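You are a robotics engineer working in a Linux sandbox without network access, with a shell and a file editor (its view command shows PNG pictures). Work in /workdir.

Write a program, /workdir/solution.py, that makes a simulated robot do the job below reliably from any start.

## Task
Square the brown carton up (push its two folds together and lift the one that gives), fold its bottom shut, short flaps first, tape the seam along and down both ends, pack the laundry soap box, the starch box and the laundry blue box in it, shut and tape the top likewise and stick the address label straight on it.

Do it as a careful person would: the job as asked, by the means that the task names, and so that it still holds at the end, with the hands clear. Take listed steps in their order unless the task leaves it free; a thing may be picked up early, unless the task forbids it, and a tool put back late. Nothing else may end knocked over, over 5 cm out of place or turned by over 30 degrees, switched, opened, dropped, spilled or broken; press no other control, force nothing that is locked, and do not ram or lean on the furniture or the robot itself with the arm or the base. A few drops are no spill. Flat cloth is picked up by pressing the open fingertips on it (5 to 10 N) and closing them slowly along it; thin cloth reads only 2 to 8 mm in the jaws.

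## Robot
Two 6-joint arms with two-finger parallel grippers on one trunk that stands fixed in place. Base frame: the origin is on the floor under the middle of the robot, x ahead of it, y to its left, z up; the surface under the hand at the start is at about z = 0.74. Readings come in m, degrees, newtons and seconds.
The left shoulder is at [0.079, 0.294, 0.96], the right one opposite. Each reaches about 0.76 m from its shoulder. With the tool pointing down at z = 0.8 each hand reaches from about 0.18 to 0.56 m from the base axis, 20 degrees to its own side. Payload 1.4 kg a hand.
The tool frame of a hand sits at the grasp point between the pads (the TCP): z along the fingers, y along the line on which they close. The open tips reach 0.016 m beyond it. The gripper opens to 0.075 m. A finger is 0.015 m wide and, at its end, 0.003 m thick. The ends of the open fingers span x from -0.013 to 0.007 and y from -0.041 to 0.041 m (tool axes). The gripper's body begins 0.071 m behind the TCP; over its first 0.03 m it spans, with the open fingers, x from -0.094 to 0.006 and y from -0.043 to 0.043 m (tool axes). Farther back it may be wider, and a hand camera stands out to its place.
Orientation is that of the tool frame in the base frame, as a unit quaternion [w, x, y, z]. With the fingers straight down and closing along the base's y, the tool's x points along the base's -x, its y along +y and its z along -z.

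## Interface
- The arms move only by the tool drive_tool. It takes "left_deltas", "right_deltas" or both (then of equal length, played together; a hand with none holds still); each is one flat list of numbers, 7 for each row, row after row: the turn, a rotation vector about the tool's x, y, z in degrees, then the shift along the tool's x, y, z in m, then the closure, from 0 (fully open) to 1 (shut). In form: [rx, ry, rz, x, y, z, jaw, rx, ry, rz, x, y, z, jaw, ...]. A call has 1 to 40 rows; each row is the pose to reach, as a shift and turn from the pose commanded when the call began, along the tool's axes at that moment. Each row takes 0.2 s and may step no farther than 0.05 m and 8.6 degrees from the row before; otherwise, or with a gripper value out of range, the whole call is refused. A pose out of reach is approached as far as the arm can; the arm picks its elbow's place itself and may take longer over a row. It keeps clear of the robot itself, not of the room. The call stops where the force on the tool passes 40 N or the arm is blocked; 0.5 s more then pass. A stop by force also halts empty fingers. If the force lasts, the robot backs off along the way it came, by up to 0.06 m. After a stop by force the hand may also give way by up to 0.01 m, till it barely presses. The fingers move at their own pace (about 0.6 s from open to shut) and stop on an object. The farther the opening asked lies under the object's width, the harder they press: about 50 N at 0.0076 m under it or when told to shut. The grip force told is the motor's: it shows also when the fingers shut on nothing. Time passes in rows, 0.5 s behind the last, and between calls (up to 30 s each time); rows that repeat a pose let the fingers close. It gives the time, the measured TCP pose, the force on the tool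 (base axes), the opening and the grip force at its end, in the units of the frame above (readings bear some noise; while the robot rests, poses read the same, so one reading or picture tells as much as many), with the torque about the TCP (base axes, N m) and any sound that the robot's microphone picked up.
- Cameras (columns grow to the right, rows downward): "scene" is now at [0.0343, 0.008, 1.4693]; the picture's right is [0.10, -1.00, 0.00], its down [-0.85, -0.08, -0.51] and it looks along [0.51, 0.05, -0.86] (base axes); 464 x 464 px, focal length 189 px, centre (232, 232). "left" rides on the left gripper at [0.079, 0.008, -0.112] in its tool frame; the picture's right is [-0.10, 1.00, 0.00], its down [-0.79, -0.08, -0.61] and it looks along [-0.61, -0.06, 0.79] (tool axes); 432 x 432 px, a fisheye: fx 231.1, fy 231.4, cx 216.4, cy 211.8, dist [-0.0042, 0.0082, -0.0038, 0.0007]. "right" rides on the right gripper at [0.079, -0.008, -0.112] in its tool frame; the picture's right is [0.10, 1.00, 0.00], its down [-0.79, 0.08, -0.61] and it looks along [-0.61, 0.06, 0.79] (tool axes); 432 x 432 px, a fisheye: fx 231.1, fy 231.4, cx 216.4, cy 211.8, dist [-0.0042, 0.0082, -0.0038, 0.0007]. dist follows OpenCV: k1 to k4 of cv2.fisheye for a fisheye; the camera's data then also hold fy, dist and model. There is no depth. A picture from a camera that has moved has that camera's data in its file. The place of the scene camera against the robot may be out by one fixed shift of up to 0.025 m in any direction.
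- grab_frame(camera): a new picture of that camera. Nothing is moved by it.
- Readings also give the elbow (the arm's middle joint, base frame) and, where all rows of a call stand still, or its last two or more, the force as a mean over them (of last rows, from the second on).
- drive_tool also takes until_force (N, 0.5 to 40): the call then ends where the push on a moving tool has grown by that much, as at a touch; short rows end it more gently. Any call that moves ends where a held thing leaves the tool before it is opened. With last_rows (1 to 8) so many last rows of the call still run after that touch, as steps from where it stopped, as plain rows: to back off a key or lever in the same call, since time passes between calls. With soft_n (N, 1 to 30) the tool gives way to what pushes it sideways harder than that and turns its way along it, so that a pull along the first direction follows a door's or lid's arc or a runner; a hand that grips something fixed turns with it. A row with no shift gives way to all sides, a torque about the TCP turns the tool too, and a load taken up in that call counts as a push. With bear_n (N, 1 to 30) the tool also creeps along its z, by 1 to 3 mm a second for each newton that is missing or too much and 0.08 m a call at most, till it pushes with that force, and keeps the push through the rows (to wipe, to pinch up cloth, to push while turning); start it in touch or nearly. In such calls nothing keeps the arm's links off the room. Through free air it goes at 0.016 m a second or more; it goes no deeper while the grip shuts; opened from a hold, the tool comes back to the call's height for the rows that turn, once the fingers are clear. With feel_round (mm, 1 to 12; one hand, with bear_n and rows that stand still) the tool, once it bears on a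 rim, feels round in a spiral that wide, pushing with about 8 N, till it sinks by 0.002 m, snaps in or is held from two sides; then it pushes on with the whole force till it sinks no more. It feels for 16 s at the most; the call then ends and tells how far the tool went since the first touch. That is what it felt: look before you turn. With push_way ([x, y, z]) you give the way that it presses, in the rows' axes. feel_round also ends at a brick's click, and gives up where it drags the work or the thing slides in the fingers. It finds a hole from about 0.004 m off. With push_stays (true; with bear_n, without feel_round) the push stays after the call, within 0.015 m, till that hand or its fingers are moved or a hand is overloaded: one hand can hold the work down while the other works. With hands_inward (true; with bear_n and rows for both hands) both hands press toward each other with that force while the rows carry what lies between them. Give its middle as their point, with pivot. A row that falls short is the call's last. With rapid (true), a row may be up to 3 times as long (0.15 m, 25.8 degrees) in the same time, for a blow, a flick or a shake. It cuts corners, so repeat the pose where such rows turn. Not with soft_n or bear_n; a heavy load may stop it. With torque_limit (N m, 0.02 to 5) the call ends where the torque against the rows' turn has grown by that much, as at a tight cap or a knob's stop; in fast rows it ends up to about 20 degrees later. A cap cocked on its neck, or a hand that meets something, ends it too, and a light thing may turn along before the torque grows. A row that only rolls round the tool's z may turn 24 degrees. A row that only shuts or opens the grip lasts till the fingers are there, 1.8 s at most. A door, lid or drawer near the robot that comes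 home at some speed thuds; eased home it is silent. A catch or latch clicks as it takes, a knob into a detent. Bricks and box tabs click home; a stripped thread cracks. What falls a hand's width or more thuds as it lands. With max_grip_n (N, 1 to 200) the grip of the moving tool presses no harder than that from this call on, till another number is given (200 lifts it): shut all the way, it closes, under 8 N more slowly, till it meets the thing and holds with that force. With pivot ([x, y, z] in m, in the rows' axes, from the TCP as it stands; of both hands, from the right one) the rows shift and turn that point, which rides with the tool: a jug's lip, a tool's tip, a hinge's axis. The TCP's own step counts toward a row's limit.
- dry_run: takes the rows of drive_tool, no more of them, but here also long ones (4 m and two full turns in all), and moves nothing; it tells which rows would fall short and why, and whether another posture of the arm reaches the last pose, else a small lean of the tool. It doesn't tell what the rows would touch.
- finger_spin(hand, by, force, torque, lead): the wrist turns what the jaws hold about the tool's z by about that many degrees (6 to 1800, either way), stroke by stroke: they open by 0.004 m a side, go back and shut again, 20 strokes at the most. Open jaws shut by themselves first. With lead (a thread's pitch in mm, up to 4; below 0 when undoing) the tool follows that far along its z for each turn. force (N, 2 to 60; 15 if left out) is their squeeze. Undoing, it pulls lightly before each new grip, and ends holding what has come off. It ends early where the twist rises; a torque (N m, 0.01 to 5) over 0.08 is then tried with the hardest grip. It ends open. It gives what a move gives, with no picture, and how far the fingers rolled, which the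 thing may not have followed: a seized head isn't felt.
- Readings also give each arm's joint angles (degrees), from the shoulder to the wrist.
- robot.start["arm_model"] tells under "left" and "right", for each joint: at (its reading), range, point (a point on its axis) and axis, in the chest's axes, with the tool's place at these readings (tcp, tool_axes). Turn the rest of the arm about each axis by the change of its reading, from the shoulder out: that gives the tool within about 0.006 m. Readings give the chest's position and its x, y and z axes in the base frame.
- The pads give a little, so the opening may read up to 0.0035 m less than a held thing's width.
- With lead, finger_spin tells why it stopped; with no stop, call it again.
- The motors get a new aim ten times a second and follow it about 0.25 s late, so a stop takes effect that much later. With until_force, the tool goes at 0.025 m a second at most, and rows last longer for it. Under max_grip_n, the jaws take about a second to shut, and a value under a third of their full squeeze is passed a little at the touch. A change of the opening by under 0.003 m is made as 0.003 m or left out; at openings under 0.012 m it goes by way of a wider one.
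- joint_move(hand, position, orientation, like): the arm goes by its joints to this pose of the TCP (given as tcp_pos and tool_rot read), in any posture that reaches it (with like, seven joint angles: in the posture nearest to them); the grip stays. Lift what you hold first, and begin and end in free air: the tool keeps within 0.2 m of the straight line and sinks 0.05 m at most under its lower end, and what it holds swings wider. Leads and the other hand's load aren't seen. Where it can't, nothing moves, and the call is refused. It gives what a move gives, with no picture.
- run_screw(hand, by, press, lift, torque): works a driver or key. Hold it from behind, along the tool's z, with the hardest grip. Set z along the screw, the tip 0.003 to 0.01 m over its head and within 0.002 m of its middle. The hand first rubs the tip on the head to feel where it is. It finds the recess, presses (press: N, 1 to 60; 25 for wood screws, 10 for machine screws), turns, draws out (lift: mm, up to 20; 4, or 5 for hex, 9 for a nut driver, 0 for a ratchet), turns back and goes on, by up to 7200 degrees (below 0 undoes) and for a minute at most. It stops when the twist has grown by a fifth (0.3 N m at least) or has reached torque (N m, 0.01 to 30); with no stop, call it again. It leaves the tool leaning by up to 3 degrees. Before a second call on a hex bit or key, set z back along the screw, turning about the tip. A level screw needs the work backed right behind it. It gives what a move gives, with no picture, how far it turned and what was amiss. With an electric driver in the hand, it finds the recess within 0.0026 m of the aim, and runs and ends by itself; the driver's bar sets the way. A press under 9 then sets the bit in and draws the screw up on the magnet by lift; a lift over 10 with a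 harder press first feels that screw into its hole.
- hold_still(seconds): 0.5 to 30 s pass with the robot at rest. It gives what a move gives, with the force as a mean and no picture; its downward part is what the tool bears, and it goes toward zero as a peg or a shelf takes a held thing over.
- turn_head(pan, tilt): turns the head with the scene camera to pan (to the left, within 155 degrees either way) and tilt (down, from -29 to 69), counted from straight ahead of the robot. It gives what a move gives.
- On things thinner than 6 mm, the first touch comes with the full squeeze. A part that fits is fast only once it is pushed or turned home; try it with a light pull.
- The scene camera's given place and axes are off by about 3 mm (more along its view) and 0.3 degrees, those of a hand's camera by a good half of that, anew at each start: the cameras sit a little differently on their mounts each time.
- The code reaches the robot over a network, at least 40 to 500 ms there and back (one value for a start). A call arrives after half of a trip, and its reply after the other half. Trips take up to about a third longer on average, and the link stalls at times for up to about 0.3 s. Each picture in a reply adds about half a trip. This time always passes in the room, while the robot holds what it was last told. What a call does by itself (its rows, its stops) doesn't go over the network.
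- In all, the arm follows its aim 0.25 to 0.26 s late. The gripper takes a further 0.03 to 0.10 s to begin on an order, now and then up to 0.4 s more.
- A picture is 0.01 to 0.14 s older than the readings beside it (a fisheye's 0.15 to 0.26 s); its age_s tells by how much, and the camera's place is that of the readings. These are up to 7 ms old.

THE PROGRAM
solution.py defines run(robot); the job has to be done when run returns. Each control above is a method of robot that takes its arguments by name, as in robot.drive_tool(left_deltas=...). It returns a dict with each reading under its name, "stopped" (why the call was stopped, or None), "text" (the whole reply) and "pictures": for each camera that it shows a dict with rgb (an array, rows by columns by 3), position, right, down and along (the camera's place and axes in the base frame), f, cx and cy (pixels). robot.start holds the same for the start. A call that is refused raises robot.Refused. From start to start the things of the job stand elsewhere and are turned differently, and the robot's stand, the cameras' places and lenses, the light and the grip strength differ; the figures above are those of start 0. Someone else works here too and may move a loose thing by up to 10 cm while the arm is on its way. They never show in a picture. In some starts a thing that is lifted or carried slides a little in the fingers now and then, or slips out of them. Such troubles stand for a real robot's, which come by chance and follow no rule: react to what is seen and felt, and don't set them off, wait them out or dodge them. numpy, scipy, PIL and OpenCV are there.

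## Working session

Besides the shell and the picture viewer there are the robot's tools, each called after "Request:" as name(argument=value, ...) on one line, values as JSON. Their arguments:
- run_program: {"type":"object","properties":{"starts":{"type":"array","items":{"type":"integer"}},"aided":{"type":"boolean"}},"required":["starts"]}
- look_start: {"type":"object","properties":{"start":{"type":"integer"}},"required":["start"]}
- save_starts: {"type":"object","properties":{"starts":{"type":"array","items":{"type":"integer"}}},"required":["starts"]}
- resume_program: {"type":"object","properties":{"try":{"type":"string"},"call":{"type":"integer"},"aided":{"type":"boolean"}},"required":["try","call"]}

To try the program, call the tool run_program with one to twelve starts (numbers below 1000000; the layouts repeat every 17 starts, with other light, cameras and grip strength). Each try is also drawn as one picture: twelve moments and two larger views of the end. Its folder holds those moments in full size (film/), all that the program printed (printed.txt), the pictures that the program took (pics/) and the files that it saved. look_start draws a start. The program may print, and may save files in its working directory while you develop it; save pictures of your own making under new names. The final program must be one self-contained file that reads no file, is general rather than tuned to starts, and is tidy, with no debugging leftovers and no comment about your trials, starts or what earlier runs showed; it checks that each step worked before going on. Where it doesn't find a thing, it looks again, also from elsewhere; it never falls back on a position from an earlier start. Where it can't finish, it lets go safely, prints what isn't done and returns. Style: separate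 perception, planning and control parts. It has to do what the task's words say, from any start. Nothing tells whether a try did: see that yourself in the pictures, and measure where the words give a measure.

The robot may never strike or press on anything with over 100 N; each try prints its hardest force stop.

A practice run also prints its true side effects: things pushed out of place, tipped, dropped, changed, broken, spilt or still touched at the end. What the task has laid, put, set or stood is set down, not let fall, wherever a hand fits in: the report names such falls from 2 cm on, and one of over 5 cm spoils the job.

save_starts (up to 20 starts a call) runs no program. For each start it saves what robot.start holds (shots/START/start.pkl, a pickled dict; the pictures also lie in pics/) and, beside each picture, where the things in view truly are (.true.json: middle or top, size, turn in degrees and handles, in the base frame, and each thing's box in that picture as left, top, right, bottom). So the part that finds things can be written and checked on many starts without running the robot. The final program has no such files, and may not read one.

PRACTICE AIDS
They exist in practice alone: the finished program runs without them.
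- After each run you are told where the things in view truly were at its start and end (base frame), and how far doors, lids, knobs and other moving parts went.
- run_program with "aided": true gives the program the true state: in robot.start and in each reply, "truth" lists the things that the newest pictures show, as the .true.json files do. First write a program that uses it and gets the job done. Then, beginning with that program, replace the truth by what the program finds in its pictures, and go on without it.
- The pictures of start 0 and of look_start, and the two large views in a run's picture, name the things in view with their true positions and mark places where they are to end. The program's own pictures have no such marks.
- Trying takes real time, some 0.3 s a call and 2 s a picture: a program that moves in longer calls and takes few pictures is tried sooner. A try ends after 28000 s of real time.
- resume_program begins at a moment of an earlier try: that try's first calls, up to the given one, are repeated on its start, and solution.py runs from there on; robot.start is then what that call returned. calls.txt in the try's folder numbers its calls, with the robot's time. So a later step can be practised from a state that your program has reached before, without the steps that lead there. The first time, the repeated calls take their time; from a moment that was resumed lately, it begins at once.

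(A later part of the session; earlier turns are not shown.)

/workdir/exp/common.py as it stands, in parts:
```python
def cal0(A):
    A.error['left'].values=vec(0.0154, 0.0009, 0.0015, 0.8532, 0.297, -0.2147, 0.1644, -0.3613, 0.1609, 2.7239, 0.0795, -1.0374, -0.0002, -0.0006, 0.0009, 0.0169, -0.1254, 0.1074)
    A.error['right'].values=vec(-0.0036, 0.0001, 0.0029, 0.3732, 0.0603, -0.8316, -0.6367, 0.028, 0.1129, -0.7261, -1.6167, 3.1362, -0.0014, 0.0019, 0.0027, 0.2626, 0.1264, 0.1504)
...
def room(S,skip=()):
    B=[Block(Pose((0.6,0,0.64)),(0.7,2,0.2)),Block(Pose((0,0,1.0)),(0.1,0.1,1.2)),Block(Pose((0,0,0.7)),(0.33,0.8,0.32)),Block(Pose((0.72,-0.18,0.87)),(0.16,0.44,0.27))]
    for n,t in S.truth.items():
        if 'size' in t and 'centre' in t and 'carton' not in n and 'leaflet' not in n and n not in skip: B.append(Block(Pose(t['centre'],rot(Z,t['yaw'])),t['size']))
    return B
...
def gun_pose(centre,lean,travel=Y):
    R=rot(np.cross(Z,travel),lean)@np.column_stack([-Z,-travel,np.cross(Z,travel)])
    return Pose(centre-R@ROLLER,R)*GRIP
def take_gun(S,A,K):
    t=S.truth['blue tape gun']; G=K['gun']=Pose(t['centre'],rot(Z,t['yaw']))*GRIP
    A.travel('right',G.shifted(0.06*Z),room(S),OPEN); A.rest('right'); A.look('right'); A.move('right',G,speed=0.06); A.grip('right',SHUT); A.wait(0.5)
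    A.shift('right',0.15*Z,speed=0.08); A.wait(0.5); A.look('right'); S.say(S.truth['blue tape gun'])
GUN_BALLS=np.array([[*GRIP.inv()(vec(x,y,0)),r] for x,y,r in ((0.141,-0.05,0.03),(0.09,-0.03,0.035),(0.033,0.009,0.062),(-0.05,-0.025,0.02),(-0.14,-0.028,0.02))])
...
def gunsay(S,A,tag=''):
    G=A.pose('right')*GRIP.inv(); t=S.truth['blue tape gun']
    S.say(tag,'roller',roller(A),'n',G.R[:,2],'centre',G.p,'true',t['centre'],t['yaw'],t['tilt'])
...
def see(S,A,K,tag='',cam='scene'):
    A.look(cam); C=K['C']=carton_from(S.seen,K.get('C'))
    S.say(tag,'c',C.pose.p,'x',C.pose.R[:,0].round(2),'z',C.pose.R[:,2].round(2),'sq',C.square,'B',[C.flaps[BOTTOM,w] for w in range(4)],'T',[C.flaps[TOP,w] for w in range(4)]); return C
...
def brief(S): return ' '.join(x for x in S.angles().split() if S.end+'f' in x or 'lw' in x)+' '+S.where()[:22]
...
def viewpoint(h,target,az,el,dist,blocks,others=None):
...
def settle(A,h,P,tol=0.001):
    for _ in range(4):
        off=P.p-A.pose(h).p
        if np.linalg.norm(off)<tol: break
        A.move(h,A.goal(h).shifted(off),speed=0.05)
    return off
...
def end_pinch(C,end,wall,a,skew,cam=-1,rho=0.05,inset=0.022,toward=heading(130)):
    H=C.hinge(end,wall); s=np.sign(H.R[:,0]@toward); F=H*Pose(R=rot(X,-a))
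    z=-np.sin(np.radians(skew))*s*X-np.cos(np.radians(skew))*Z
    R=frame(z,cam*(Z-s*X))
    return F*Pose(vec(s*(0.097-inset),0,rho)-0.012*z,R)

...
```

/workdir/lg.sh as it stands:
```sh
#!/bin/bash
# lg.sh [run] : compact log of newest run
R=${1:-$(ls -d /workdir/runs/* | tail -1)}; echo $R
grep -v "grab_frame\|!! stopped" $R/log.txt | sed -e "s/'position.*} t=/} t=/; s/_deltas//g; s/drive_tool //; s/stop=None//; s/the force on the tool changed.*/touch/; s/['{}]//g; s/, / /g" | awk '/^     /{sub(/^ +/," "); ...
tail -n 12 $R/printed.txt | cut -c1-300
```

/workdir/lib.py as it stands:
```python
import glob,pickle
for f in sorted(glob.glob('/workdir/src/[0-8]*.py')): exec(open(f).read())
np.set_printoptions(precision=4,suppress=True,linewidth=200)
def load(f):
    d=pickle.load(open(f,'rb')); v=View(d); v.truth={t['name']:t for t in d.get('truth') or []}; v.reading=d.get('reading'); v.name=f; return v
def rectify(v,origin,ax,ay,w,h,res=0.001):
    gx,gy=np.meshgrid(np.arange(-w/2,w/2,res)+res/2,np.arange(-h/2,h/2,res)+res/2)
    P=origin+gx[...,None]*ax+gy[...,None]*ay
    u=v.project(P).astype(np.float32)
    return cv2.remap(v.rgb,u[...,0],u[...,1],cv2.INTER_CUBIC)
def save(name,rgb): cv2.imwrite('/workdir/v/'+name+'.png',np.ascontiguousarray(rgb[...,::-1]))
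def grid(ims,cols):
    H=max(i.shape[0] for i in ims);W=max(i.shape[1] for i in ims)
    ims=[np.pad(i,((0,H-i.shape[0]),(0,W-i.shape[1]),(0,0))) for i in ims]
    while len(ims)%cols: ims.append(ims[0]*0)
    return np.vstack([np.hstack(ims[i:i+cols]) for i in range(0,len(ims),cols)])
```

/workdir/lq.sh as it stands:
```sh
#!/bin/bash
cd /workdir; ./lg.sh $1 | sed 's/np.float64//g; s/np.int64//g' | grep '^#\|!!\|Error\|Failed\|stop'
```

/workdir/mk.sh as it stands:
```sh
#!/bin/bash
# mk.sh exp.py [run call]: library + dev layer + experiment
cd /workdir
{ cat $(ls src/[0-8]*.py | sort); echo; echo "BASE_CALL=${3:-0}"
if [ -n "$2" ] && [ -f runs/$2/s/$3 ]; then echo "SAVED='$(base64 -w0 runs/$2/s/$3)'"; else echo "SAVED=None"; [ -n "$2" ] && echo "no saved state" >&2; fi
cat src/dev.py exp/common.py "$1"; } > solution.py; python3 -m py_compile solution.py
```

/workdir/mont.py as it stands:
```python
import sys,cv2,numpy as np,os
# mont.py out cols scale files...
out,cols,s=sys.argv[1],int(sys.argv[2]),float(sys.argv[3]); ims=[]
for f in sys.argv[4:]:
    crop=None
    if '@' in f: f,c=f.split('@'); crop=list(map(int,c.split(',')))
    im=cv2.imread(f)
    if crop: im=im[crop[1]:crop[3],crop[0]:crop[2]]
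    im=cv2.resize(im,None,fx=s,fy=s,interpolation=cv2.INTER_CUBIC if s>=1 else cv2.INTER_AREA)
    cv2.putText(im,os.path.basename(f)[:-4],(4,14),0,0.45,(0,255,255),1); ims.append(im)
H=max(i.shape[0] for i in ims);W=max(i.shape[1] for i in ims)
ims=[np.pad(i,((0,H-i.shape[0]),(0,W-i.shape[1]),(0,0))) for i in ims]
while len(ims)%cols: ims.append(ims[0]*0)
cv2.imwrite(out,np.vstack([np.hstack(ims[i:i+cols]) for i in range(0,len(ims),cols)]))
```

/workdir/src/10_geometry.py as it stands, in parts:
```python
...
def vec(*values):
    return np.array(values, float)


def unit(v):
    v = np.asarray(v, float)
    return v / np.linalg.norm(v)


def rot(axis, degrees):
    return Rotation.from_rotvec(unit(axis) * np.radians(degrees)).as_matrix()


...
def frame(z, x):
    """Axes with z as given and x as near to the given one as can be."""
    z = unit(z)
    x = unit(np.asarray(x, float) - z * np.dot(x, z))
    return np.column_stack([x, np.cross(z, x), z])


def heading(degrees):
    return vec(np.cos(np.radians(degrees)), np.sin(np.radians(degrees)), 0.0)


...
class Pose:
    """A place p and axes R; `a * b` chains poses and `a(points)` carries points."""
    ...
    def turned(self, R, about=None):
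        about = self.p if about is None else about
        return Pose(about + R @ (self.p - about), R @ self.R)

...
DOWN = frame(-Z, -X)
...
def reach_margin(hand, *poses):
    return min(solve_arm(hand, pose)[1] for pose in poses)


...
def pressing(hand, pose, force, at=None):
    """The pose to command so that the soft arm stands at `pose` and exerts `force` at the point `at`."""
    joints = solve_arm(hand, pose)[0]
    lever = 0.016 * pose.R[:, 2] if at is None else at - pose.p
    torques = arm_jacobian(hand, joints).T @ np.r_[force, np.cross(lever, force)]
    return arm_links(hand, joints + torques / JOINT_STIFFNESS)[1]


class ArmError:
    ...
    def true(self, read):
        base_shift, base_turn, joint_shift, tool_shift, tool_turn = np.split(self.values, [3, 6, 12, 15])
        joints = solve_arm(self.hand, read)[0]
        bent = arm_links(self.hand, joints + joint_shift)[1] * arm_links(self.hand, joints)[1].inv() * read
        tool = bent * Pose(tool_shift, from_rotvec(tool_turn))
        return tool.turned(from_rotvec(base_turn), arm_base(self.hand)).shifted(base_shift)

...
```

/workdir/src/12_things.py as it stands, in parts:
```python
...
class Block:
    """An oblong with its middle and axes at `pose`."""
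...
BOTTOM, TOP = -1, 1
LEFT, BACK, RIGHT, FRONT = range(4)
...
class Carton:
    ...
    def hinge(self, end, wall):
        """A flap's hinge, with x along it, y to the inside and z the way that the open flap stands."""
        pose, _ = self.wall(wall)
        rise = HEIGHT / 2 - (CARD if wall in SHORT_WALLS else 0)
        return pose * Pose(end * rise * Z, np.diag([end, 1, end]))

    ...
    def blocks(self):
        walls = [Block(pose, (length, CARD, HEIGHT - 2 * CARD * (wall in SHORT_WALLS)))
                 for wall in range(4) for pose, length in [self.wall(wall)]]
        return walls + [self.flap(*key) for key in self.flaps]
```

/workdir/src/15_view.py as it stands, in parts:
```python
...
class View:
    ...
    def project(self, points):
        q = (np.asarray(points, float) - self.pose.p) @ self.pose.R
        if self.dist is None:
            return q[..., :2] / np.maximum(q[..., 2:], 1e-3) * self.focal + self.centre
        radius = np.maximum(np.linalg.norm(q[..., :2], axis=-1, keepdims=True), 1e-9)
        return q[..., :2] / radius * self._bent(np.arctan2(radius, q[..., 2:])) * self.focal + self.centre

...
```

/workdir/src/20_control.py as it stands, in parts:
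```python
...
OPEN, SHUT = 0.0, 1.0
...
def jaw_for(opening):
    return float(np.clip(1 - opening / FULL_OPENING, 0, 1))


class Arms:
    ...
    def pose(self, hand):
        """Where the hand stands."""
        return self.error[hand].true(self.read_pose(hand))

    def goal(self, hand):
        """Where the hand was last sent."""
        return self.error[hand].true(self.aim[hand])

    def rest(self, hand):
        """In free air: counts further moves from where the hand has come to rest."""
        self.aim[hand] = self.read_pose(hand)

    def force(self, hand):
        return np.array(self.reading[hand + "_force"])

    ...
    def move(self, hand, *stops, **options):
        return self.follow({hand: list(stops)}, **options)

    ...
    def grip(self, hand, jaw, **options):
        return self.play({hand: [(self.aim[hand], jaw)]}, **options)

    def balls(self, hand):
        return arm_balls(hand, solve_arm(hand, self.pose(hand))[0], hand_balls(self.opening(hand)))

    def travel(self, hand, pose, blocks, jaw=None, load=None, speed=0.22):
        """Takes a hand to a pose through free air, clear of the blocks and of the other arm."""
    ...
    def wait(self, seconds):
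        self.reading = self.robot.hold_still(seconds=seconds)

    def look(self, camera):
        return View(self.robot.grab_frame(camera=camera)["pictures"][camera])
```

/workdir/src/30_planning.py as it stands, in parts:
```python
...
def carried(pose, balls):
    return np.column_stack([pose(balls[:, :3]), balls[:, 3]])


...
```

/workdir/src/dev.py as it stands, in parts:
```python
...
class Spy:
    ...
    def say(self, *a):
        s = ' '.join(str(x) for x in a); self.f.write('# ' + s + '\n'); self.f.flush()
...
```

Request:
resume_program(try="039_start0", call=88, aided=true)

```text
start 0: the program ran to its end; ended at 180 s after 34 calls; force stops 0; side effects: none; picture: runs/042_start0/film.png
truly, at the start (base frame, m): brown carton middle [0.445, -0.088, 0.742], turned -88.0 degrees; laundry soap box middle [0.358, 0.17, 0.755], turned -145.0 degrees; brown carton inside top [0.403, -0.09, 0.813], turned -88.0 degrees; starch box middle [0.535, 0.088, 0.758], turned -168.0 degrees; laundry blue box middle [0.346, 0.267, 0.757], turned 44.0 degrees; address label middle [0.499, 0.217, 0.815], turned -71.0 degrees; brown carton left bottom flap middle [0.364, -0.061, 0.748], turned to 0.0 degrees (shut 90.0, open 0.0); label feeder middle [0.523, 0.225, 0.777], turned -71.0 degrees; brown carton front bottom flap middle [0.361, -0.092, 0.742], turned to 0.0 degrees (shut 90.0, open 0.0); brown carton left wall middle [0.444, -0.058, 0.748], turned to 2.0 degrees (shut 90.0, open 0.0); brown carton back bottom flap middle [0.366, -0.231, 0.751], turned to 0.0 degrees (shut 90.0, open 0.0); brown carton back wall middle [0.45, -0.228, 0.751], turned to 178.0 degrees (shut 90.0, open 0.0); brown carton left top flap middle [0.524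, -0.055, 0.748], turned to 0.0 degrees (shut 90.0, open 0.0); brown carton front top flap middle [0.529, -0.085, 0.742], turned to 0.0 degrees (shut 90.0, open 0.0); brown carton back top flap middle [0.534, -0.225, 0.751], turned to 0.0 degrees (shut 90.0, open 0.0)
truly, at the end (base frame, m): brown carton middle [0.521, -0.153, 0.859], turned 130.0 degrees; laundry soap box middle [0.358, 0.17, 0.755], turned -145.0 degrees; brown carton inside top [0.466, -0.199, 0.901], turned 130.0 degrees; starch box middle [0.535, 0.088, 0.758], turned -168.0 degrees; address label middle [0.499, 0.217, 0.815], turned -71.0 degrees; brown carton back bottom flap middle [0.408, -0.24, 0.943], turned to 1.8 degrees (shut 90.0, open 0.0); brown carton right bottom flap middle [0.42, -0.147, 0.908], turned to 82.5 degrees (shut 90.0, open 0.0); brown carton right wall middle [0.399, -0.119, 0.859], turned to 87.4 degrees (shut 90.0, open 0.0); brown carton back wall middle [0.407, -0.241, 0.859], turned to 92.6 degrees (shut 90.0, open 0.0); brown carton front bottom flap middle [0.504, -0.168, 0.935], turned to 39.0 degrees (shut 90.0, open 0.0); brown carton left bottom flap middle [0.508, -0.247, 0.904], turned to 88.3 degrees (shut 90.0, open 0.0); brown carton right top flap middle [0.399, -0.119, 0.779], turned to 0.2 degrees (shut 90.0, open 0.0); brown carton left wall middle [0.529, -0.275, 0.859], turned to 87.4 degrees (shut 90.0, open 0.0); brown carton back top flap middle [0.408, -0.24, 0.775], turned to 1.5 degrees (shut 90.0, open 0.0); brown carton front top flap middle [0.521, -0.153, 0.775], turned to 0.3 degrees (shut 90.0, open 0.0); brown carton left top flap middle [0.529, -0.275, 0.779], turned to 0.0 degrees (shut 90.0, open 0.0)
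truly, parts that move: brown carton left bottom flap turns from 90 (shut) to 0 (open) degrees: 0 at the start, 0 to 95.1 on the way, 88.3 at the end; brown carton front bottom flap turns from 90 (shut) to 0 (open) degrees: 0 at the start, -1.4 to 68.8 on the way, 39 at the end; brown carton left wall turns from 90 (shut) to 0 (open) degrees: 2 at the start, 2 to 87.4 on the way, 87.4 at the end; brown carton back bottom flap turns from 90 (shut) to 0 (open) degrees: 0 at the start, -7.6 to 11.6 on the way, 1.8 at the end; brown carton back wall turns from 90 (shut) to 0 (open) degrees: 178 at the start, 92.6 to 178 on the way, 92.6 at the end; brown carton left top flap turns from 90 (shut) to 0 (open) degrees: 0 at the start, 0 to 0 on the way, 0 at the end; brown carton front top flap turns from 90 (shut) to 0 (open) degrees: 0 at the start, 0 to 0.3 on the way, 0.3 at the end; brown carton back top flap turns from 90 (shut) to 0 (open) degrees: 0 at the start, -10.7 to 1.6 on the way, 1.5 at the end
```

```bash
cd /workdir; ./lq.sh
```

```text
#  c [ 0.4646 -0.195   0.859 ] x [ 0.64 -0.77  0.  ] z [-0. -0. -1.] sq 87.2 B [68.8 -7.5 70.7 -1.4] T [0.0 0.9 0.2 0.3]
#  c [ 0.4641 -0.1948  0.859 ] x [ 0.64 -0.77 -0.  ] z [ 0.  0. -1.] sq 86.7 B [68.8 -7.5 70.7 -1.1] T [0.0 0.9 0.2 0.3]
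# held bbf=-8 fbf=-1 lbf=94 lw=87 rbf=94 [0.522 -0.152 0.859] [-0.0031 -0.0011 -0.0049] [-0.5  0.9  2.3]
# 30 bbf=-8 fbf=26 lbf=95 lw=87 rbf=95 [0.52 -0.155 0.864]  [0.  1.5 4. ] 0.0028
# 45 bbf=-8 fbf=41 lbf=95 lw=87 rbf=95 [0.52 -0.155 0.864]  [0.1 0.1 3.9] 0.0028
# 60 bbf=-8 fbf=57 lbf=95 lw=87 rbf=95 [0.521 -0.156 0.864] [-0.1  1.4  2.9] 0.0028
# 70 bbf=-8 fbf=67 lbf=95 lw=87 rbf=95 [0.52 -0.155 0.864]  [-2.3  4.8  3.2] 0.0028
#  c [ 0.4632 -0.1986  0.8612] x [ 0.64 -0.77 -0.  ] z [ 0.02  0.02 -1.  ] sq 87.2 B [95.0 -7.5 94.9 67.3] T [0.0 0.2 0.2 0.3]
#  c [ 0.4631 -0.1988  0.8614] x [ 0.64 -0.77  0.  ] z [ 0.03  0.02 -1.  ] sq 87.2 B [89.0 -7.5 88.9 67.3] T [0.0 0.2 0.2 0.3]
# push right 20.0 0 40
# 20 bbf=0 fbf=68 lbf=89 lw=87 rbf=88 [0.526 -0.142 0.863] [0.1 1.8 2.2] [-3.3 -0.7  0. ]
# 45 bbf=12 fbf=68 lbf=89 lw=87 rbf=87 [0.53 -0.133 0.862]  [2.3 2.6 1. ] [-4.  -4.9  2.3]
# 75 bbf=2 fbf=69 lbf=89 lw=87 rbf=87 [0.534 -0.124 0.862] [4.3 5.7 1.2] [-5.8 -6.6  7.4]
# 88 bbf=2 fbf=69 lbf=89 lw=87 rbf=87 [0.538 -0.114 0.863] [4.7 8.7 0.2] [ -6.6 -10.4  18.5]
#  c [ 0.4881 -0.165   0.8607] x [ 0.75 -0.67  0.  ] z [ 0.02  0.02 -1.  ] sq 87.2 B [89.1 2.1 87.2 68.8] T [0.0 -10.7 0.2 0.3]
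#  c [ 0.469 -0.193  0.863] x [ 0.66 -0.75  0.01] z [ 0.04  0.02 -1.  ] sq 87.2 B [89.0 2.1 87.0 67.4] T [0.0 1.5 0.2 0.3]
#  c [ 0.4641 -0.197   0.859 ] x [ 0.64 -0.77 -0.  ] z [ 0.  0. -1.] sq 87.4 B [88.3 1.8 82.5 39.0] T [0.0 1.5 0.2 0.3]
```

```bash
cd /workdir; ls v | head -50; ls runs/020_start0/k runs/021_start0/k runs/022_start0/k runs/019_start0/k | grep png | tr '\n' ' '; cat exp/e15.py; python3 - <<'E'
import json
t=json.load(open('shots/0/pics/000_scene.true.json')) if __import__('os').path.exists('shots/0/pics/000_scene.true.json') else None
import glob
for f in glob.glob('shots/2/pics/*scene.true.json'):
    d=json.load(open(f)); d=d if isinstance(d,list) else d.get('things',d)
    for x in d:
        if 'gun' in x['name'] or 'label' in x['name'] or 'goal' in x['name'] or 'inside' in x['name']: print(x)
E
```

```text
a.png
b.png
c.png
002_right.png 003_scene.png 010_right.png 002_right.png 003_scene.png 005_right.png 011_right.png 017_scene.png 018_left.png 019_right.png 022_left.png 027_left.png 030_left.png 033_left.png 034_scene.png 035_right.png 030_left.png 033_left.png 036_left.png 039_left.png 040_scene.png def main(S,A,K):
    cal0(A)
    t=heading(175); c=vec(0.53,-0.22,0.753+0.0125)
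    L=Pose((0.42,-0.07,0.752+0.016),frame(-Z+0.4*heading(-70),heading(110)))
    A.travel('left',L.shifted(0.03*Z),room(S),jaw_for(0.075)); A.rest('left'); A.shift('left',-0.05*Z,until_force=8); A.shift('left',-0.005*Z)
    A.travel('right',gun_pose(c+0.04*Z,45,t),room(S,['blue tape gun']),load=GUN_BALLS); A.wait(1); A.look('scene'); A.look('left'); A.look('right'); gunsay(S,A)
    A.shift('right',-0.07*Z,until_force=5); A.wait(0.5); A.look('left'); gunsay(S,A)
    A.shift('right',-0.01*Z); A.wait(0.5); gunsay(S,A)
    for i in range(3): A.shift('right',0.04*t,speed=0.04); A.wait(0.5); A.look('left'); gunsay(S,A,S.where())
    A.look('scene'); A.look('right')
{'name': 'brown carton inside', 'top': [0.41, -0.291, 0.813], 'size': [0.188, 0.128], 'yaw': -93.0}
{'name': 'address label', 'centre': [0.546, -0.096, 0.815], 'size': [0.076, 0.114, 0.0], 'yaw': -78.0, 'tilt': 0, 'foot_top_z': [0.814, 0.816], 'box': [218, 193, 246, 220]}
{'name': 'label feeder', 'centre': [0.571, -0.091, 0.777], 'size': [0.12, 0.118, 0.075], 'yaw': -78.0, 'tilt': 0, 'foot_top_z': [0.74, 0.815], 'box': [211, 188, 248, 226]}
```

```bash
cd /workdir; python3 mont.py v/a.png 3 1.2 runs/020_start0/k/002_right.png runs/020_start0/k/005_right.png runs/021_start0/k/018_left.png runs/021_start0/k/019_right.png runs/021_start0/k/022_left.png runs/021_start0/k/033_left.png; cat > t17.py <<'E'
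from lib import *
v=load('runs/020_start0/k/002_right.pkl'); t=v.truth['blue tape gun']; print(t)
G=Pose(t['centre'],rot(Z,t['yaw']))
im=rectify(v,G.p+0.0*Z,G.R[:,0],-G.R[:,1],0.40,0.24,0.0004)
save('b',im)
E
python3 t17.py
```

```text
{'name': 'blue tape gun', 'centre': [0.489, -0.453, 0.769], 'size': [0.307, 0.125, 0.058], 'yaw': 5.0, 'tilt': 0, 'foot_top_z': [0.74, 0.798], 'handles': [[0.397, -0.478, 0.769]]}
```

View /workdir/v/a.png

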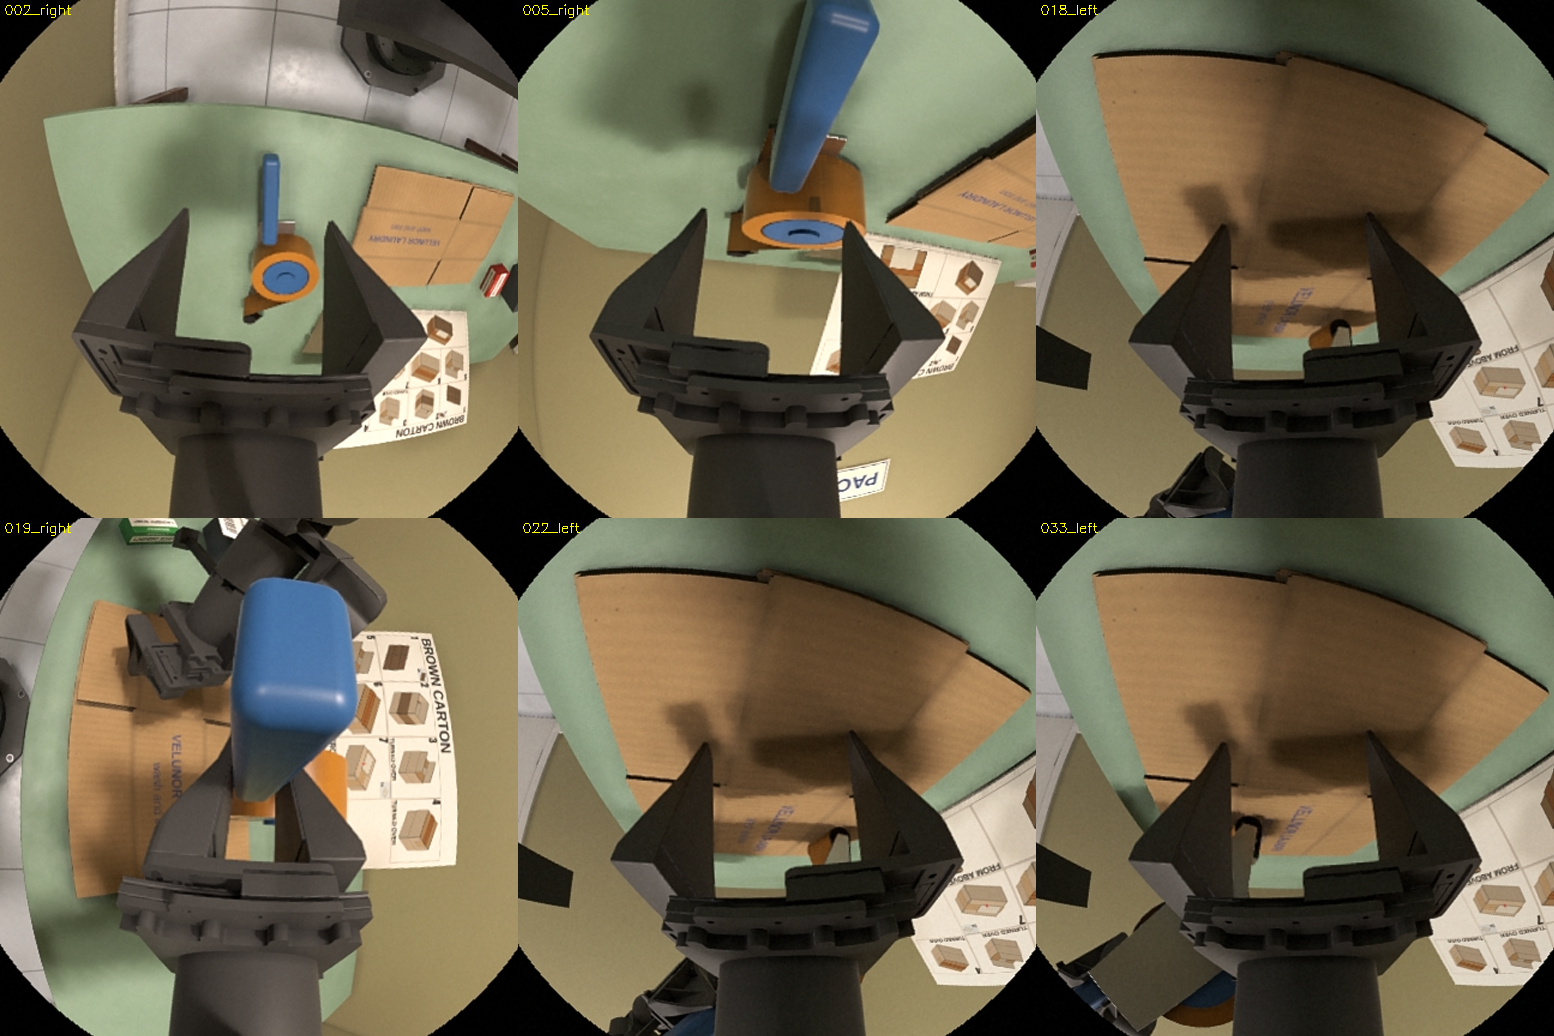

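```bash
cd /workdir; cat >> exp/common.py <<'E'
def fold_by_end(S,A,K,end,wall,last=70,down=4):
    C=K['C']; a0=C.flaps[end,wall]; h='left'
    m,skew=max((min(reach_margin(h,end_pinch(C,end,wall,0,k)*Pose(-0.05*Z),*[end_pinch(C,end,wall,a,k) for a in (0,35,last)]),20)-abs(k-75)/5,k) for k in (60,68,75,83,90)); S.say('end pinch',m,skew)
    E=end_pinch(C,end,wall,a0,skew,inset=0.03)
    A.travel(h,E*Pose(-0.05*Z),room(S)+C.blocks(),jaw_for(0.04)); A.rest(h)
    A.move(h,E,speed=0.05); settle(A,h,E); A.grip(h,SHUT)
    G=A.goal(h); H=C.hinge(end,wall); F=lambda a: G.turned(rot(H.R[:,0],a0-a),H.p)
    P=lambda a: pressing(h,F(a),-(0.5+down*a/70)*Z,H.p+0.07*H.R[:,0]*np.sign(H.R[:,0]@(G.p-H.p))+0.1*H.R[:,1]*0)
    for angs in ((15,30),(45,),(60,),(last,)):
        A.move(h,*[P(a) for a in angs],spin=25); S.say(angs[-1],brief(S),A.force(h))
    A.move(h,P(55),F(40),spin=25); A.grip(h,jaw_for(0.02)); A.move(h,A.goal(h)*Pose(-0.05*Z),speed=0.08); return see(S,A,K)
def gun_view(S,A,target,az,el,dist=0.17):
    v=viewpoint('left',target,az,el,dist,room(S,['blue tape gun'])+S.keep['C'].blocks(),np.vstack([A.balls('right'),carried(A.pose('right'),GUN_BALLS)]))
    A.travel('left',v[1],room(S,['blue tape gun'])+S.keep['C'].blocks()+[Block(Pose(b[:3]),[1.6*b[3]]*3) for b in carried(A.pose('right'),GUN_BALLS)],OPEN); A.wait(0.5); return A.look('left')
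E
cat > exp/e33.py <<'E'
def main(S,A,K):
    cal0(A); S.end='b'; C=see(S,A,K)
    A.travel('right',Pose((0.3,-0.45,0.95),DOWN),room(S)+C.blocks(),OPEN)
    C=fold_by_end(S,A,K,BOTTOM,BACK)
    A.travel('left',Pose((0.25,0.3,1.0),DOWN),room(S)+C.blocks(),OPEN)
    take_gun(S,A,K)
    c=vec(0.42,0.0,1.05)
    A.travel('right',gun_pose(c,45,heading(225)),room(S,['blue tape gun'])+C.blocks(),load=GUN_BALLS); A.wait(1); gunsay(S,A)
    for az,el in ((135,10),(90,0),(60,20),(160,-20)):
        try: gun_view(S,A,c+0.02*Z,az,el)
        except Exception as e: S.say(repr(e))
E
./mk.sh exp/e33.py 042_start0 122; tail -1 runs/042_start0/calls.txt
```

```text
122 180.0 s grab_frame
```

Request:
resume_program(try="042_start0", call=122, aided=true)

```text
start 0: the program crashed; ended at 216 s after 23 calls; force stops 0; side effects: order gun is still touched; picture: runs/043_start0/film.png
truly, at the start (base frame, m): brown carton middle [0.445, -0.088, 0.742], turned -88.0 degrees; laundry soap box middle [0.358, 0.17, 0.755], turned -145.0 degrees; brown carton inside top [0.403, -0.09, 0.813], turned -88.0 degrees; starch box middle [0.535, 0.088, 0.758], turned -168.0 degrees; laundry blue box middle [0.346, 0.267, 0.757], turned 44.0 degrees; address label middle [0.499, 0.217, 0.815], turned -71.0 degrees; brown carton left bottom flap middle [0.364, -0.061, 0.748], turned to 0.0 degrees (shut 90.0, open 0.0); label feeder middle [0.523, 0.225, 0.777], turned -71.0 degrees; brown carton front bottom flap middle [0.361, -0.092, 0.742], turned to 0.0 degrees (shut 90.0, open 0.0); brown carton left wall middle [0.444, -0.058, 0.748], turned to 2.0 degrees (shut 90.0, open 0.0); brown carton back bottom flap middle [0.366, -0.231, 0.751], turned to 0.0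 degrees (shut 90.0, open 0.0); brown carton back wall middle [0.45, -0.228, 0.751], turned to 178.0 degrees (shut 90.0, open 0.0); brown carton left top flap middle [0.524, -0.055, 0.748], turned to 0.0 degrees (shut 90.0, open 0.0); brown carton front top flap middle [0.529, -0.085, 0.742], turned to 0.0 degrees (shut 90.0, open 0.0); brown carton back top flap middle [0.534, -0.225, 0.751], turned to 0.0 degrees (shut 90.0, open 0.0)
truly, at the end (base frame, m): brown carton middle [0.519, -0.149, 0.859], turned 130.0 degrees; laundry soap box middle [0.358, 0.17, 0.755], turned -145.0 degrees; brown carton inside top [0.464, -0.195, 0.901], turned 130.0 degrees; starch box middle [0.535, 0.088, 0.758], turned -168.0 degrees; laundry blue box middle [0.346, 0.267, 0.757], turned 44.0 degrees; address label middle [0.499, 0.217, 0.815], turned -71.0 degrees; blue tape gun middle [0.478, -0.453, 0.905], turned 7.0 degrees; brown carton left wall middle [0.528, -0.272, 0.859], turned to 88.6 degrees (shut 90.0, open 0.0); brown carton back wall middle [0.407, -0.238, 0.859], turned to 91.4 degrees (shut 90.0, open 0.0); brown carton left bottom flap middle [0.506, -0.244, 0.906], turned to 86.3 degrees (shut 90.0, open 0.0); brown carton back bottom flap middle [0.421, -0.226, 0.937], turned to 33.0 degrees (shut 90.0, open 0.0); brown carton left top flap middle [0.528, -0.272, 0.779], turned to 0.0 degrees (shut 90.0, open 0.0); brown carton back top flap middle [0.407, -0.238, 0.775], turned to 1.0 degrees (shut 90.0, open 0.0); brown carton front bottom flap middle [0.505, -0.161, 0.938], turned to 30.9 degrees (shut 90.0, open 0.0); brown carton right bottom flap middle [0.42, -0.143, 0.905], turned to 86.5 degrees (shut 90.0, open 0.0); label feeder middle [0.523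, 0.225, 0.777], turned -71.0 degrees
truly, parts that move: brown carton left bottom flap turns from 90 (shut) to 0 (open) degrees: 0 at the start, 0 to 95.1 on the way, 86.3 at the end; brown carton front bottom flap turns from 90 (shut) to 0 (open) degrees: 0 at the start, -1.4 to 68.8 on the way, 30.9 at the end; brown carton left wall turns from 90 (shut) to 0 (open) degrees: 2 at the start, 2 to 89.7 on the way, 88.6 at the end; brown carton back bottom flap turns from 90 (shut) to 0 (open) degrees: 0 at the start, -7.6 to 68.7 on the way, 33 at the end; brown carton back wall turns from 90 (shut) to 0 (open) degrees: 178 at the start, 90.3 to 178 on the way, 91.4 at the end; brown carton left top flap turns from 90 (shut) to 0 (open) degrees: 0 at the start, 0 to 0 on the way, 0 at the end; brown carton front top flap turns from 90 (shut) to 0 (open) degrees: 0 at the start, 0 to 1.5 on the way, 1.4 at the end; brown carton back top flap turns from 90 (shut) to 0 (open) degrees: 0 at the start, -10.7 to 1.6 on the way, 1 at the end
Traceback (most recent call last):
  File "solution.py", line 579, in run
    try: main(S, A, S.keep)
         ~~~~^^^^^^^^^^^^^^
  File "solution.py", line 876, in main
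    A.travel('right',gun_pose(c,45,heading(225)),room(S,['blue tape gun'])+C.blocks(),load=GUN_BALLS); A.wait(1); gunsay(S,A)
    ~~~~~~~~^^^^^^^^^^^^^^^^^^^^^^^^^^^^^^^^^^^^^^^^^^^^^^^^^^^^^^^^^^^^^^^^^^^^^^^^^^^^^^^^^^^^^^^^^
  File "solution.py", line 421, in travel
    raise StepFailed(f"the {hand} hand finds no clear way")
<run_path>.StepFailed: the right hand finds no clear way
```

```bash
cd /workdir; ./lq.sh; R=$(ls -d runs/* | tail -1); ls $R/k/*.png; python3 mont.py v/a.png 2 1.6 $R/k/*left.png
```

```text
#  c [ 0.4641 -0.197   0.859 ] x [ 0.64 -0.77 -0.  ] z [ 0.  0. -1.] sq 87.4 B [88.3 1.8 82.5 39.0] T [0.0 1.5 0.2 0.3]
# end pinch 20.0 75
# 30 bbf=27 fbf=30 lbf=84 lw=90 rbf=84 [0.519 -0.151 0.861] [-0.3 -0.7  4.6]
# 45 bbf=43 fbf=31 lbf=85 lw=89 rbf=87 [0.519 -0.151 0.861] [-0.9 -0.6  5.3]
# 60 bbf=58 fbf=31 lbf=87 lw=89 rbf=88 [0.52 -0.151 0.86] y [ 0.6 -1.1  5.2]
# 70 bbf=69 fbf=31 lbf=88 lw=89 rbf=89 [0.52 -0.15 0.86] ya [-0.5 -0.3  6. ]
#  c [ 0.4629 -0.1936  0.859 ] x [ 0.64 -0.77  0.  ] z [ 0. -0. -1.] sq 88.6 B [86.3 33.0 86.5 30.9] T [0.0 1.0 0.2 1.4]
# name: blue tape gun centre: [0.478 -0.453 0.905] size: [0.307 0.125 0.058] yaw: 7.0 tilt: 4 foot_top_z: [0.866 0.945] handles: [[0.387 -0.483 0.911]]
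    raise StepFailed(f"the {hand} hand finds no clear way")
<run_path>.StepFailed: the right hand finds no clear way
runs/043_start0/k/123_scene.png
runs/043_start0/k/136_scene.png
runs/043_start0/k/139_right.png
runs/043_start0/k/145_right.png[ WARN:0@0.008] global loadsave.cpp:275 findDecoder imread_('runs/043_start0/k/*left.png'): can't open/read file: check file path/integrity
Traceback (most recent call last):
  File "/workdir/mont.py", line 9, in <module>
    im=cv2.resize(im,None,fx=s,fy=s,interpolation=cv2.INTER_CUBIC if s>=1 else cv2.INTER_AREA)
cv2.error: OpenCV(4.12.0) /io/opencv/modules/imgproc/src/resize.cpp:4208: error: (-215:Assertion failed) !ssize.empty() in function 'resize'
```

```bash
cd /workdir; grep -l "gun" exp/e*.py | tr '\n' ' '; cat > t17.py <<'E'
from lib import *
out=[]
for f in sorted(glob.glob('runs/*/k/*t.pkl')):
    v=load(f); t=v.truth.get('blue tape gun')
    if not t or t['tilt']>5: continue
    G=Pose(t['centre'],rot(Z,t['yaw'])); p=G(vec(0.13,-0.04,0)); u=v.project(p)
    d=np.linalg.norm(p-v.pose.p)
    if d<0.33 and np.linalg.norm(u-215)<190: out.append((round(d,3),f,u.round(),(G.R.T@unit(v.pose.p-p)).round(2)))
for o in sorted(out,key=lambda o:o[0])[:14]: print(o)
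E
python3 t17.py
```

```text
exp/e14.py exp/e15.py exp/e16.py exp/e33.py (np.float64(0.236), 'runs/003_start12/k/016_right.pkl', array([135.,  86.]), array([-0.5 ,  0.18,  0.85]))
(np.float64(0.243), 'runs/003_start12/k/019_right.pkl', array([256., 102.]), array([-0.2 ,  0.69,  0.7 ]))
(np.float64(0.291), 'runs/003_start12/k/022_right.pkl', array([331., 104.]), array([-0.54,  0.6 ,  0.59]))
(np.float64(0.298), 'runs/003_start12/k/025_right.pkl', array([95., 90.]), array([-0.77, -0.27,  0.58]))
(np.float64(0.304), 'runs/005_start0/k/019_right.pkl', array([ 88., 341.]), array([-0.95,  0.28,  0.12]))
(np.float64(0.304), 'runs/019_start0/k/010_right.pkl', array([168., 334.]), array([-0.92,  0.04,  0.4 ]))
(np.float64(0.307), 'runs/005_start0/k/023_right.pkl', array([ 75., 342.]), array([-0.94,  0.33,  0.12]))
(np.float64(0.307), 'runs/008_start0/k/002_right.pkl', array([ 75., 342.]), array([-0.94,  0.33,  0.12]))
(np.float64(0.307), 'runs/009_start0/k/002_right.pkl', array([ 75., 342.]), array([-0.94,  0.33,  0.12]))
(np.float64(0.307), 'runs/009_start0/k/004_right.pkl', array([ 74., 340.]), array([-0.94,  0.33,  0.13]))
(np.float64(0.307), 'runs/009_start0/k/013_right.pkl', array([ 73., 339.]), array([-0.94,  0.33,  0.13]))
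(np.float64(0.307), 'runs/010_start0/k/024_right.pkl', array([ 75., 342.]), array([-0.94,  0.33,  0.12]))
(np.float64(0.309), 'runs/003_start12/k/028_right.pkl', array([250.,  82.]), array([-0.49,  0.8 ,  0.36]))
(np.float64(0.31), 'runs/008_start0/k/025_right.pkl', array([ 63., 323.]), array([-0.91,  0.38,  0.15]))
```

```bash
cd /workdir; cat > exp/e34.py <<'E'
def main(S,A,K):
    cal0(A); S.end='b'; C=K['C']; t=S.truth['blue tape gun'] if 'blue tape gun' in S.truth else dict(centre=[0.489,-0.453,0.769],yaw=5)
    G=Pose(t['centre'],rot(Z,t['yaw'])); B=room(S)+C.blocks()+[Block(G,(0.31,0.125,0.06))]
    for az,el in ((0,85),(-90,40),(-140,35),(-30,50),(60,55),(170,55)):
        v=viewpoint('right',G(vec(0.125,-0.04,0)),az,el,0.17,B)
        if v is None: S.say('none',az,el); continue
        S.say(az,el,v[2]); A.travel('right',v[1],B,OPEN); A.wait(0.5); A.look('right')
E
./mk.sh exp/e34.py 043_start0 136
```

```text
(no output)
```

Request:
resume_program(try="043_start0", call=136, aided=true)

```text
start 0: the program ran to its end; ended at 222 s after 12 calls; force stops 0; side effects: none; picture: runs/044_start0/film.png
truly, at the start (base frame, m): brown carton middle [0.445, -0.088, 0.742], turned -88.0 degrees; laundry soap box middle [0.358, 0.17, 0.755], turned -145.0 degrees; brown carton inside top [0.403, -0.09, 0.813], turned -88.0 degrees; starch box middle [0.535, 0.088, 0.758], turned -168.0 degrees; laundry blue box middle [0.346, 0.267, 0.757], turned 44.0 degrees; address label middle [0.499, 0.217, 0.815], turned -71.0 degrees; brown carton left bottom flap middle [0.364, -0.061, 0.748], turned to 0.0 degrees (shut 90.0, open 0.0); label feeder middle [0.523, 0.225, 0.777], turned -71.0 degrees; brown carton front bottom flap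 middle [0.361, -0.092, 0.742], turned to 0.0 degrees (shut 90.0, open 0.0); brown carton left wall middle [0.444, -0.058, 0.748], turned to 2.0 degrees (shut 90.0, open 0.0); brown carton back bottom flap middle [0.366, -0.231, 0.751], turned to 0.0 degrees (shut 90.0, open 0.0); brown carton back wall middle [0.45, -0.228, 0.751], turned to 178.0 degrees (shut 90.0, open 0.0); brown carton left top flap middle [0.524, -0.055, 0.748], turned to 0.0 degrees (shut 90.0, open 0.0); brown carton front top flap middle [0.529, -0.085, 0.742], turned to 0.0 degrees (shut 90.0, open 0.0); brown carton back top flap middle [0.534, -0.225, 0.751], turned to 0.0 degrees (shut 90.0, open 0.0)
truly, at the end (base frame, m): brown carton middle [0.519, -0.149, 0.859], turned 130.0 degrees; brown carton inside top [0.464, -0.195, 0.901], turned 130.0 degrees; address label middle [0.499, 0.217, 0.815], turned -71.0 degrees; brown carton right bottom flap middle [0.42, -0.143, 0.905], turned to 86.5 degrees (shut 90.0, open 0.0); brown carton right wall middle [0.398, -0.115, 0.859], turned to 88.6 degrees (shut 90.0, open 0.0); blue tape gun middle [0.489, -0.453, 0.769], turned 5.0 degrees; brown carton back bottom flap middle [0.421, -0.226, 0.937], turned to 33.0 degrees (shut 90.0, open 0.0); brown carton front bottom flap middle [0.505, -0.161, 0.938], turned to 30.9 degrees (shut 90.0, open 0.0); brown carton back wall middle [0.407, -0.238, 0.859], turned to 91.4 degrees (shut 90.0, open 0.0); brown carton right top flap middle [0.398, -0.115, 0.779], turned to 0.2 degrees (shut 90.0, open 0.0); brown carton left bottom flap middle [0.506, -0.244, 0.906], turned to 86.3 degrees (shut 90.0, open 0.0); brown carton back top flap middle [0.407, -0.238, 0.775], turned to 1.0 degrees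 (shut 90.0, open 0.0); brown carton front top flap middle [0.518, -0.15, 0.775], turned to 1.4 degrees (shut 90.0, open 0.0); brown carton left top flap middle [0.528, -0.272, 0.779], turned to 0.0 degrees (shut 90.0, open 0.0); leaflet middle [0.745, -0.131, 0.873], turned -93.0 degrees; label feeder middle [0.523, 0.225, 0.777], turned -71.0 degrees
truly, parts that move: brown carton left bottom flap turns from 90 (shut) to 0 (open) degrees: 0 at the start, 0 to 88.3 on the way, 86.3 at the end; brown carton front bottom flap turns from 90 (shut) to 0 (open) degrees: 0 at the start, 0 to 39 on the way, 30.9 at the end; brown carton left wall turns from 90 (shut) to 0 (open) degrees: 2 at the start, 2 to 88.6 on the way, 88.6 at the end; brown carton back bottom flap turns from 90 (shut) to 0 (open) degrees: 0 at the start, 0 to 68.7 on the way, 33 at the end; brown carton back wall turns from 90 (shut) to 0 (open) degrees: 178 at the start, 90.3 to 178 on the way, 91.4 at the end; brown carton left top flap turns from 90 (shut) to 0 (open) degrees: 0 at the start, 0 to 0 on the way, 0 at the end; brown carton front top flap turns from 90 (shut) to 0 (open) degrees: 0 at the start, 0 to 1.5 on the way, 1.4 at the end; brown carton back top flap turns from 90 (shut) to 0 (open) degrees: 0 at the start, 0 to 1.5 on the way, 1 at the end
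```

```bash
cd /workdir; ./lq.sh; cat > t17.py <<'E'
from lib import *
import sys
R=sorted(glob.glob('runs/*'))[-1]; ims=[]
for f in sorted(glob.glob(R+'/k/*right.pkl')):
    v=load(f); G=Pose([0.489,-0.453,0.769],rot(Z,5)); p=G(vec(0.11,-0.03,0)); F=frame(p-v.pose.p,G.R[:,0]+0.3*G.R[:,1])
    ims.append(rectify(v,p,F[:,0],F[:,1],0.15,0.13,0.0003))
save('a',grid(ims,3))
E
python3 t17.py
```

```text
# 0 85 (0 12 0.06 -40 9 0.047)
# -90 40 (-30 0 0.06 40 6 -0.001)
# -140 35 (-30 0 0.06 -80 36 0.021)
# none -30 50
# none 60 55
# 170 55 (0 12 0.06 -80 37 0.031)
```

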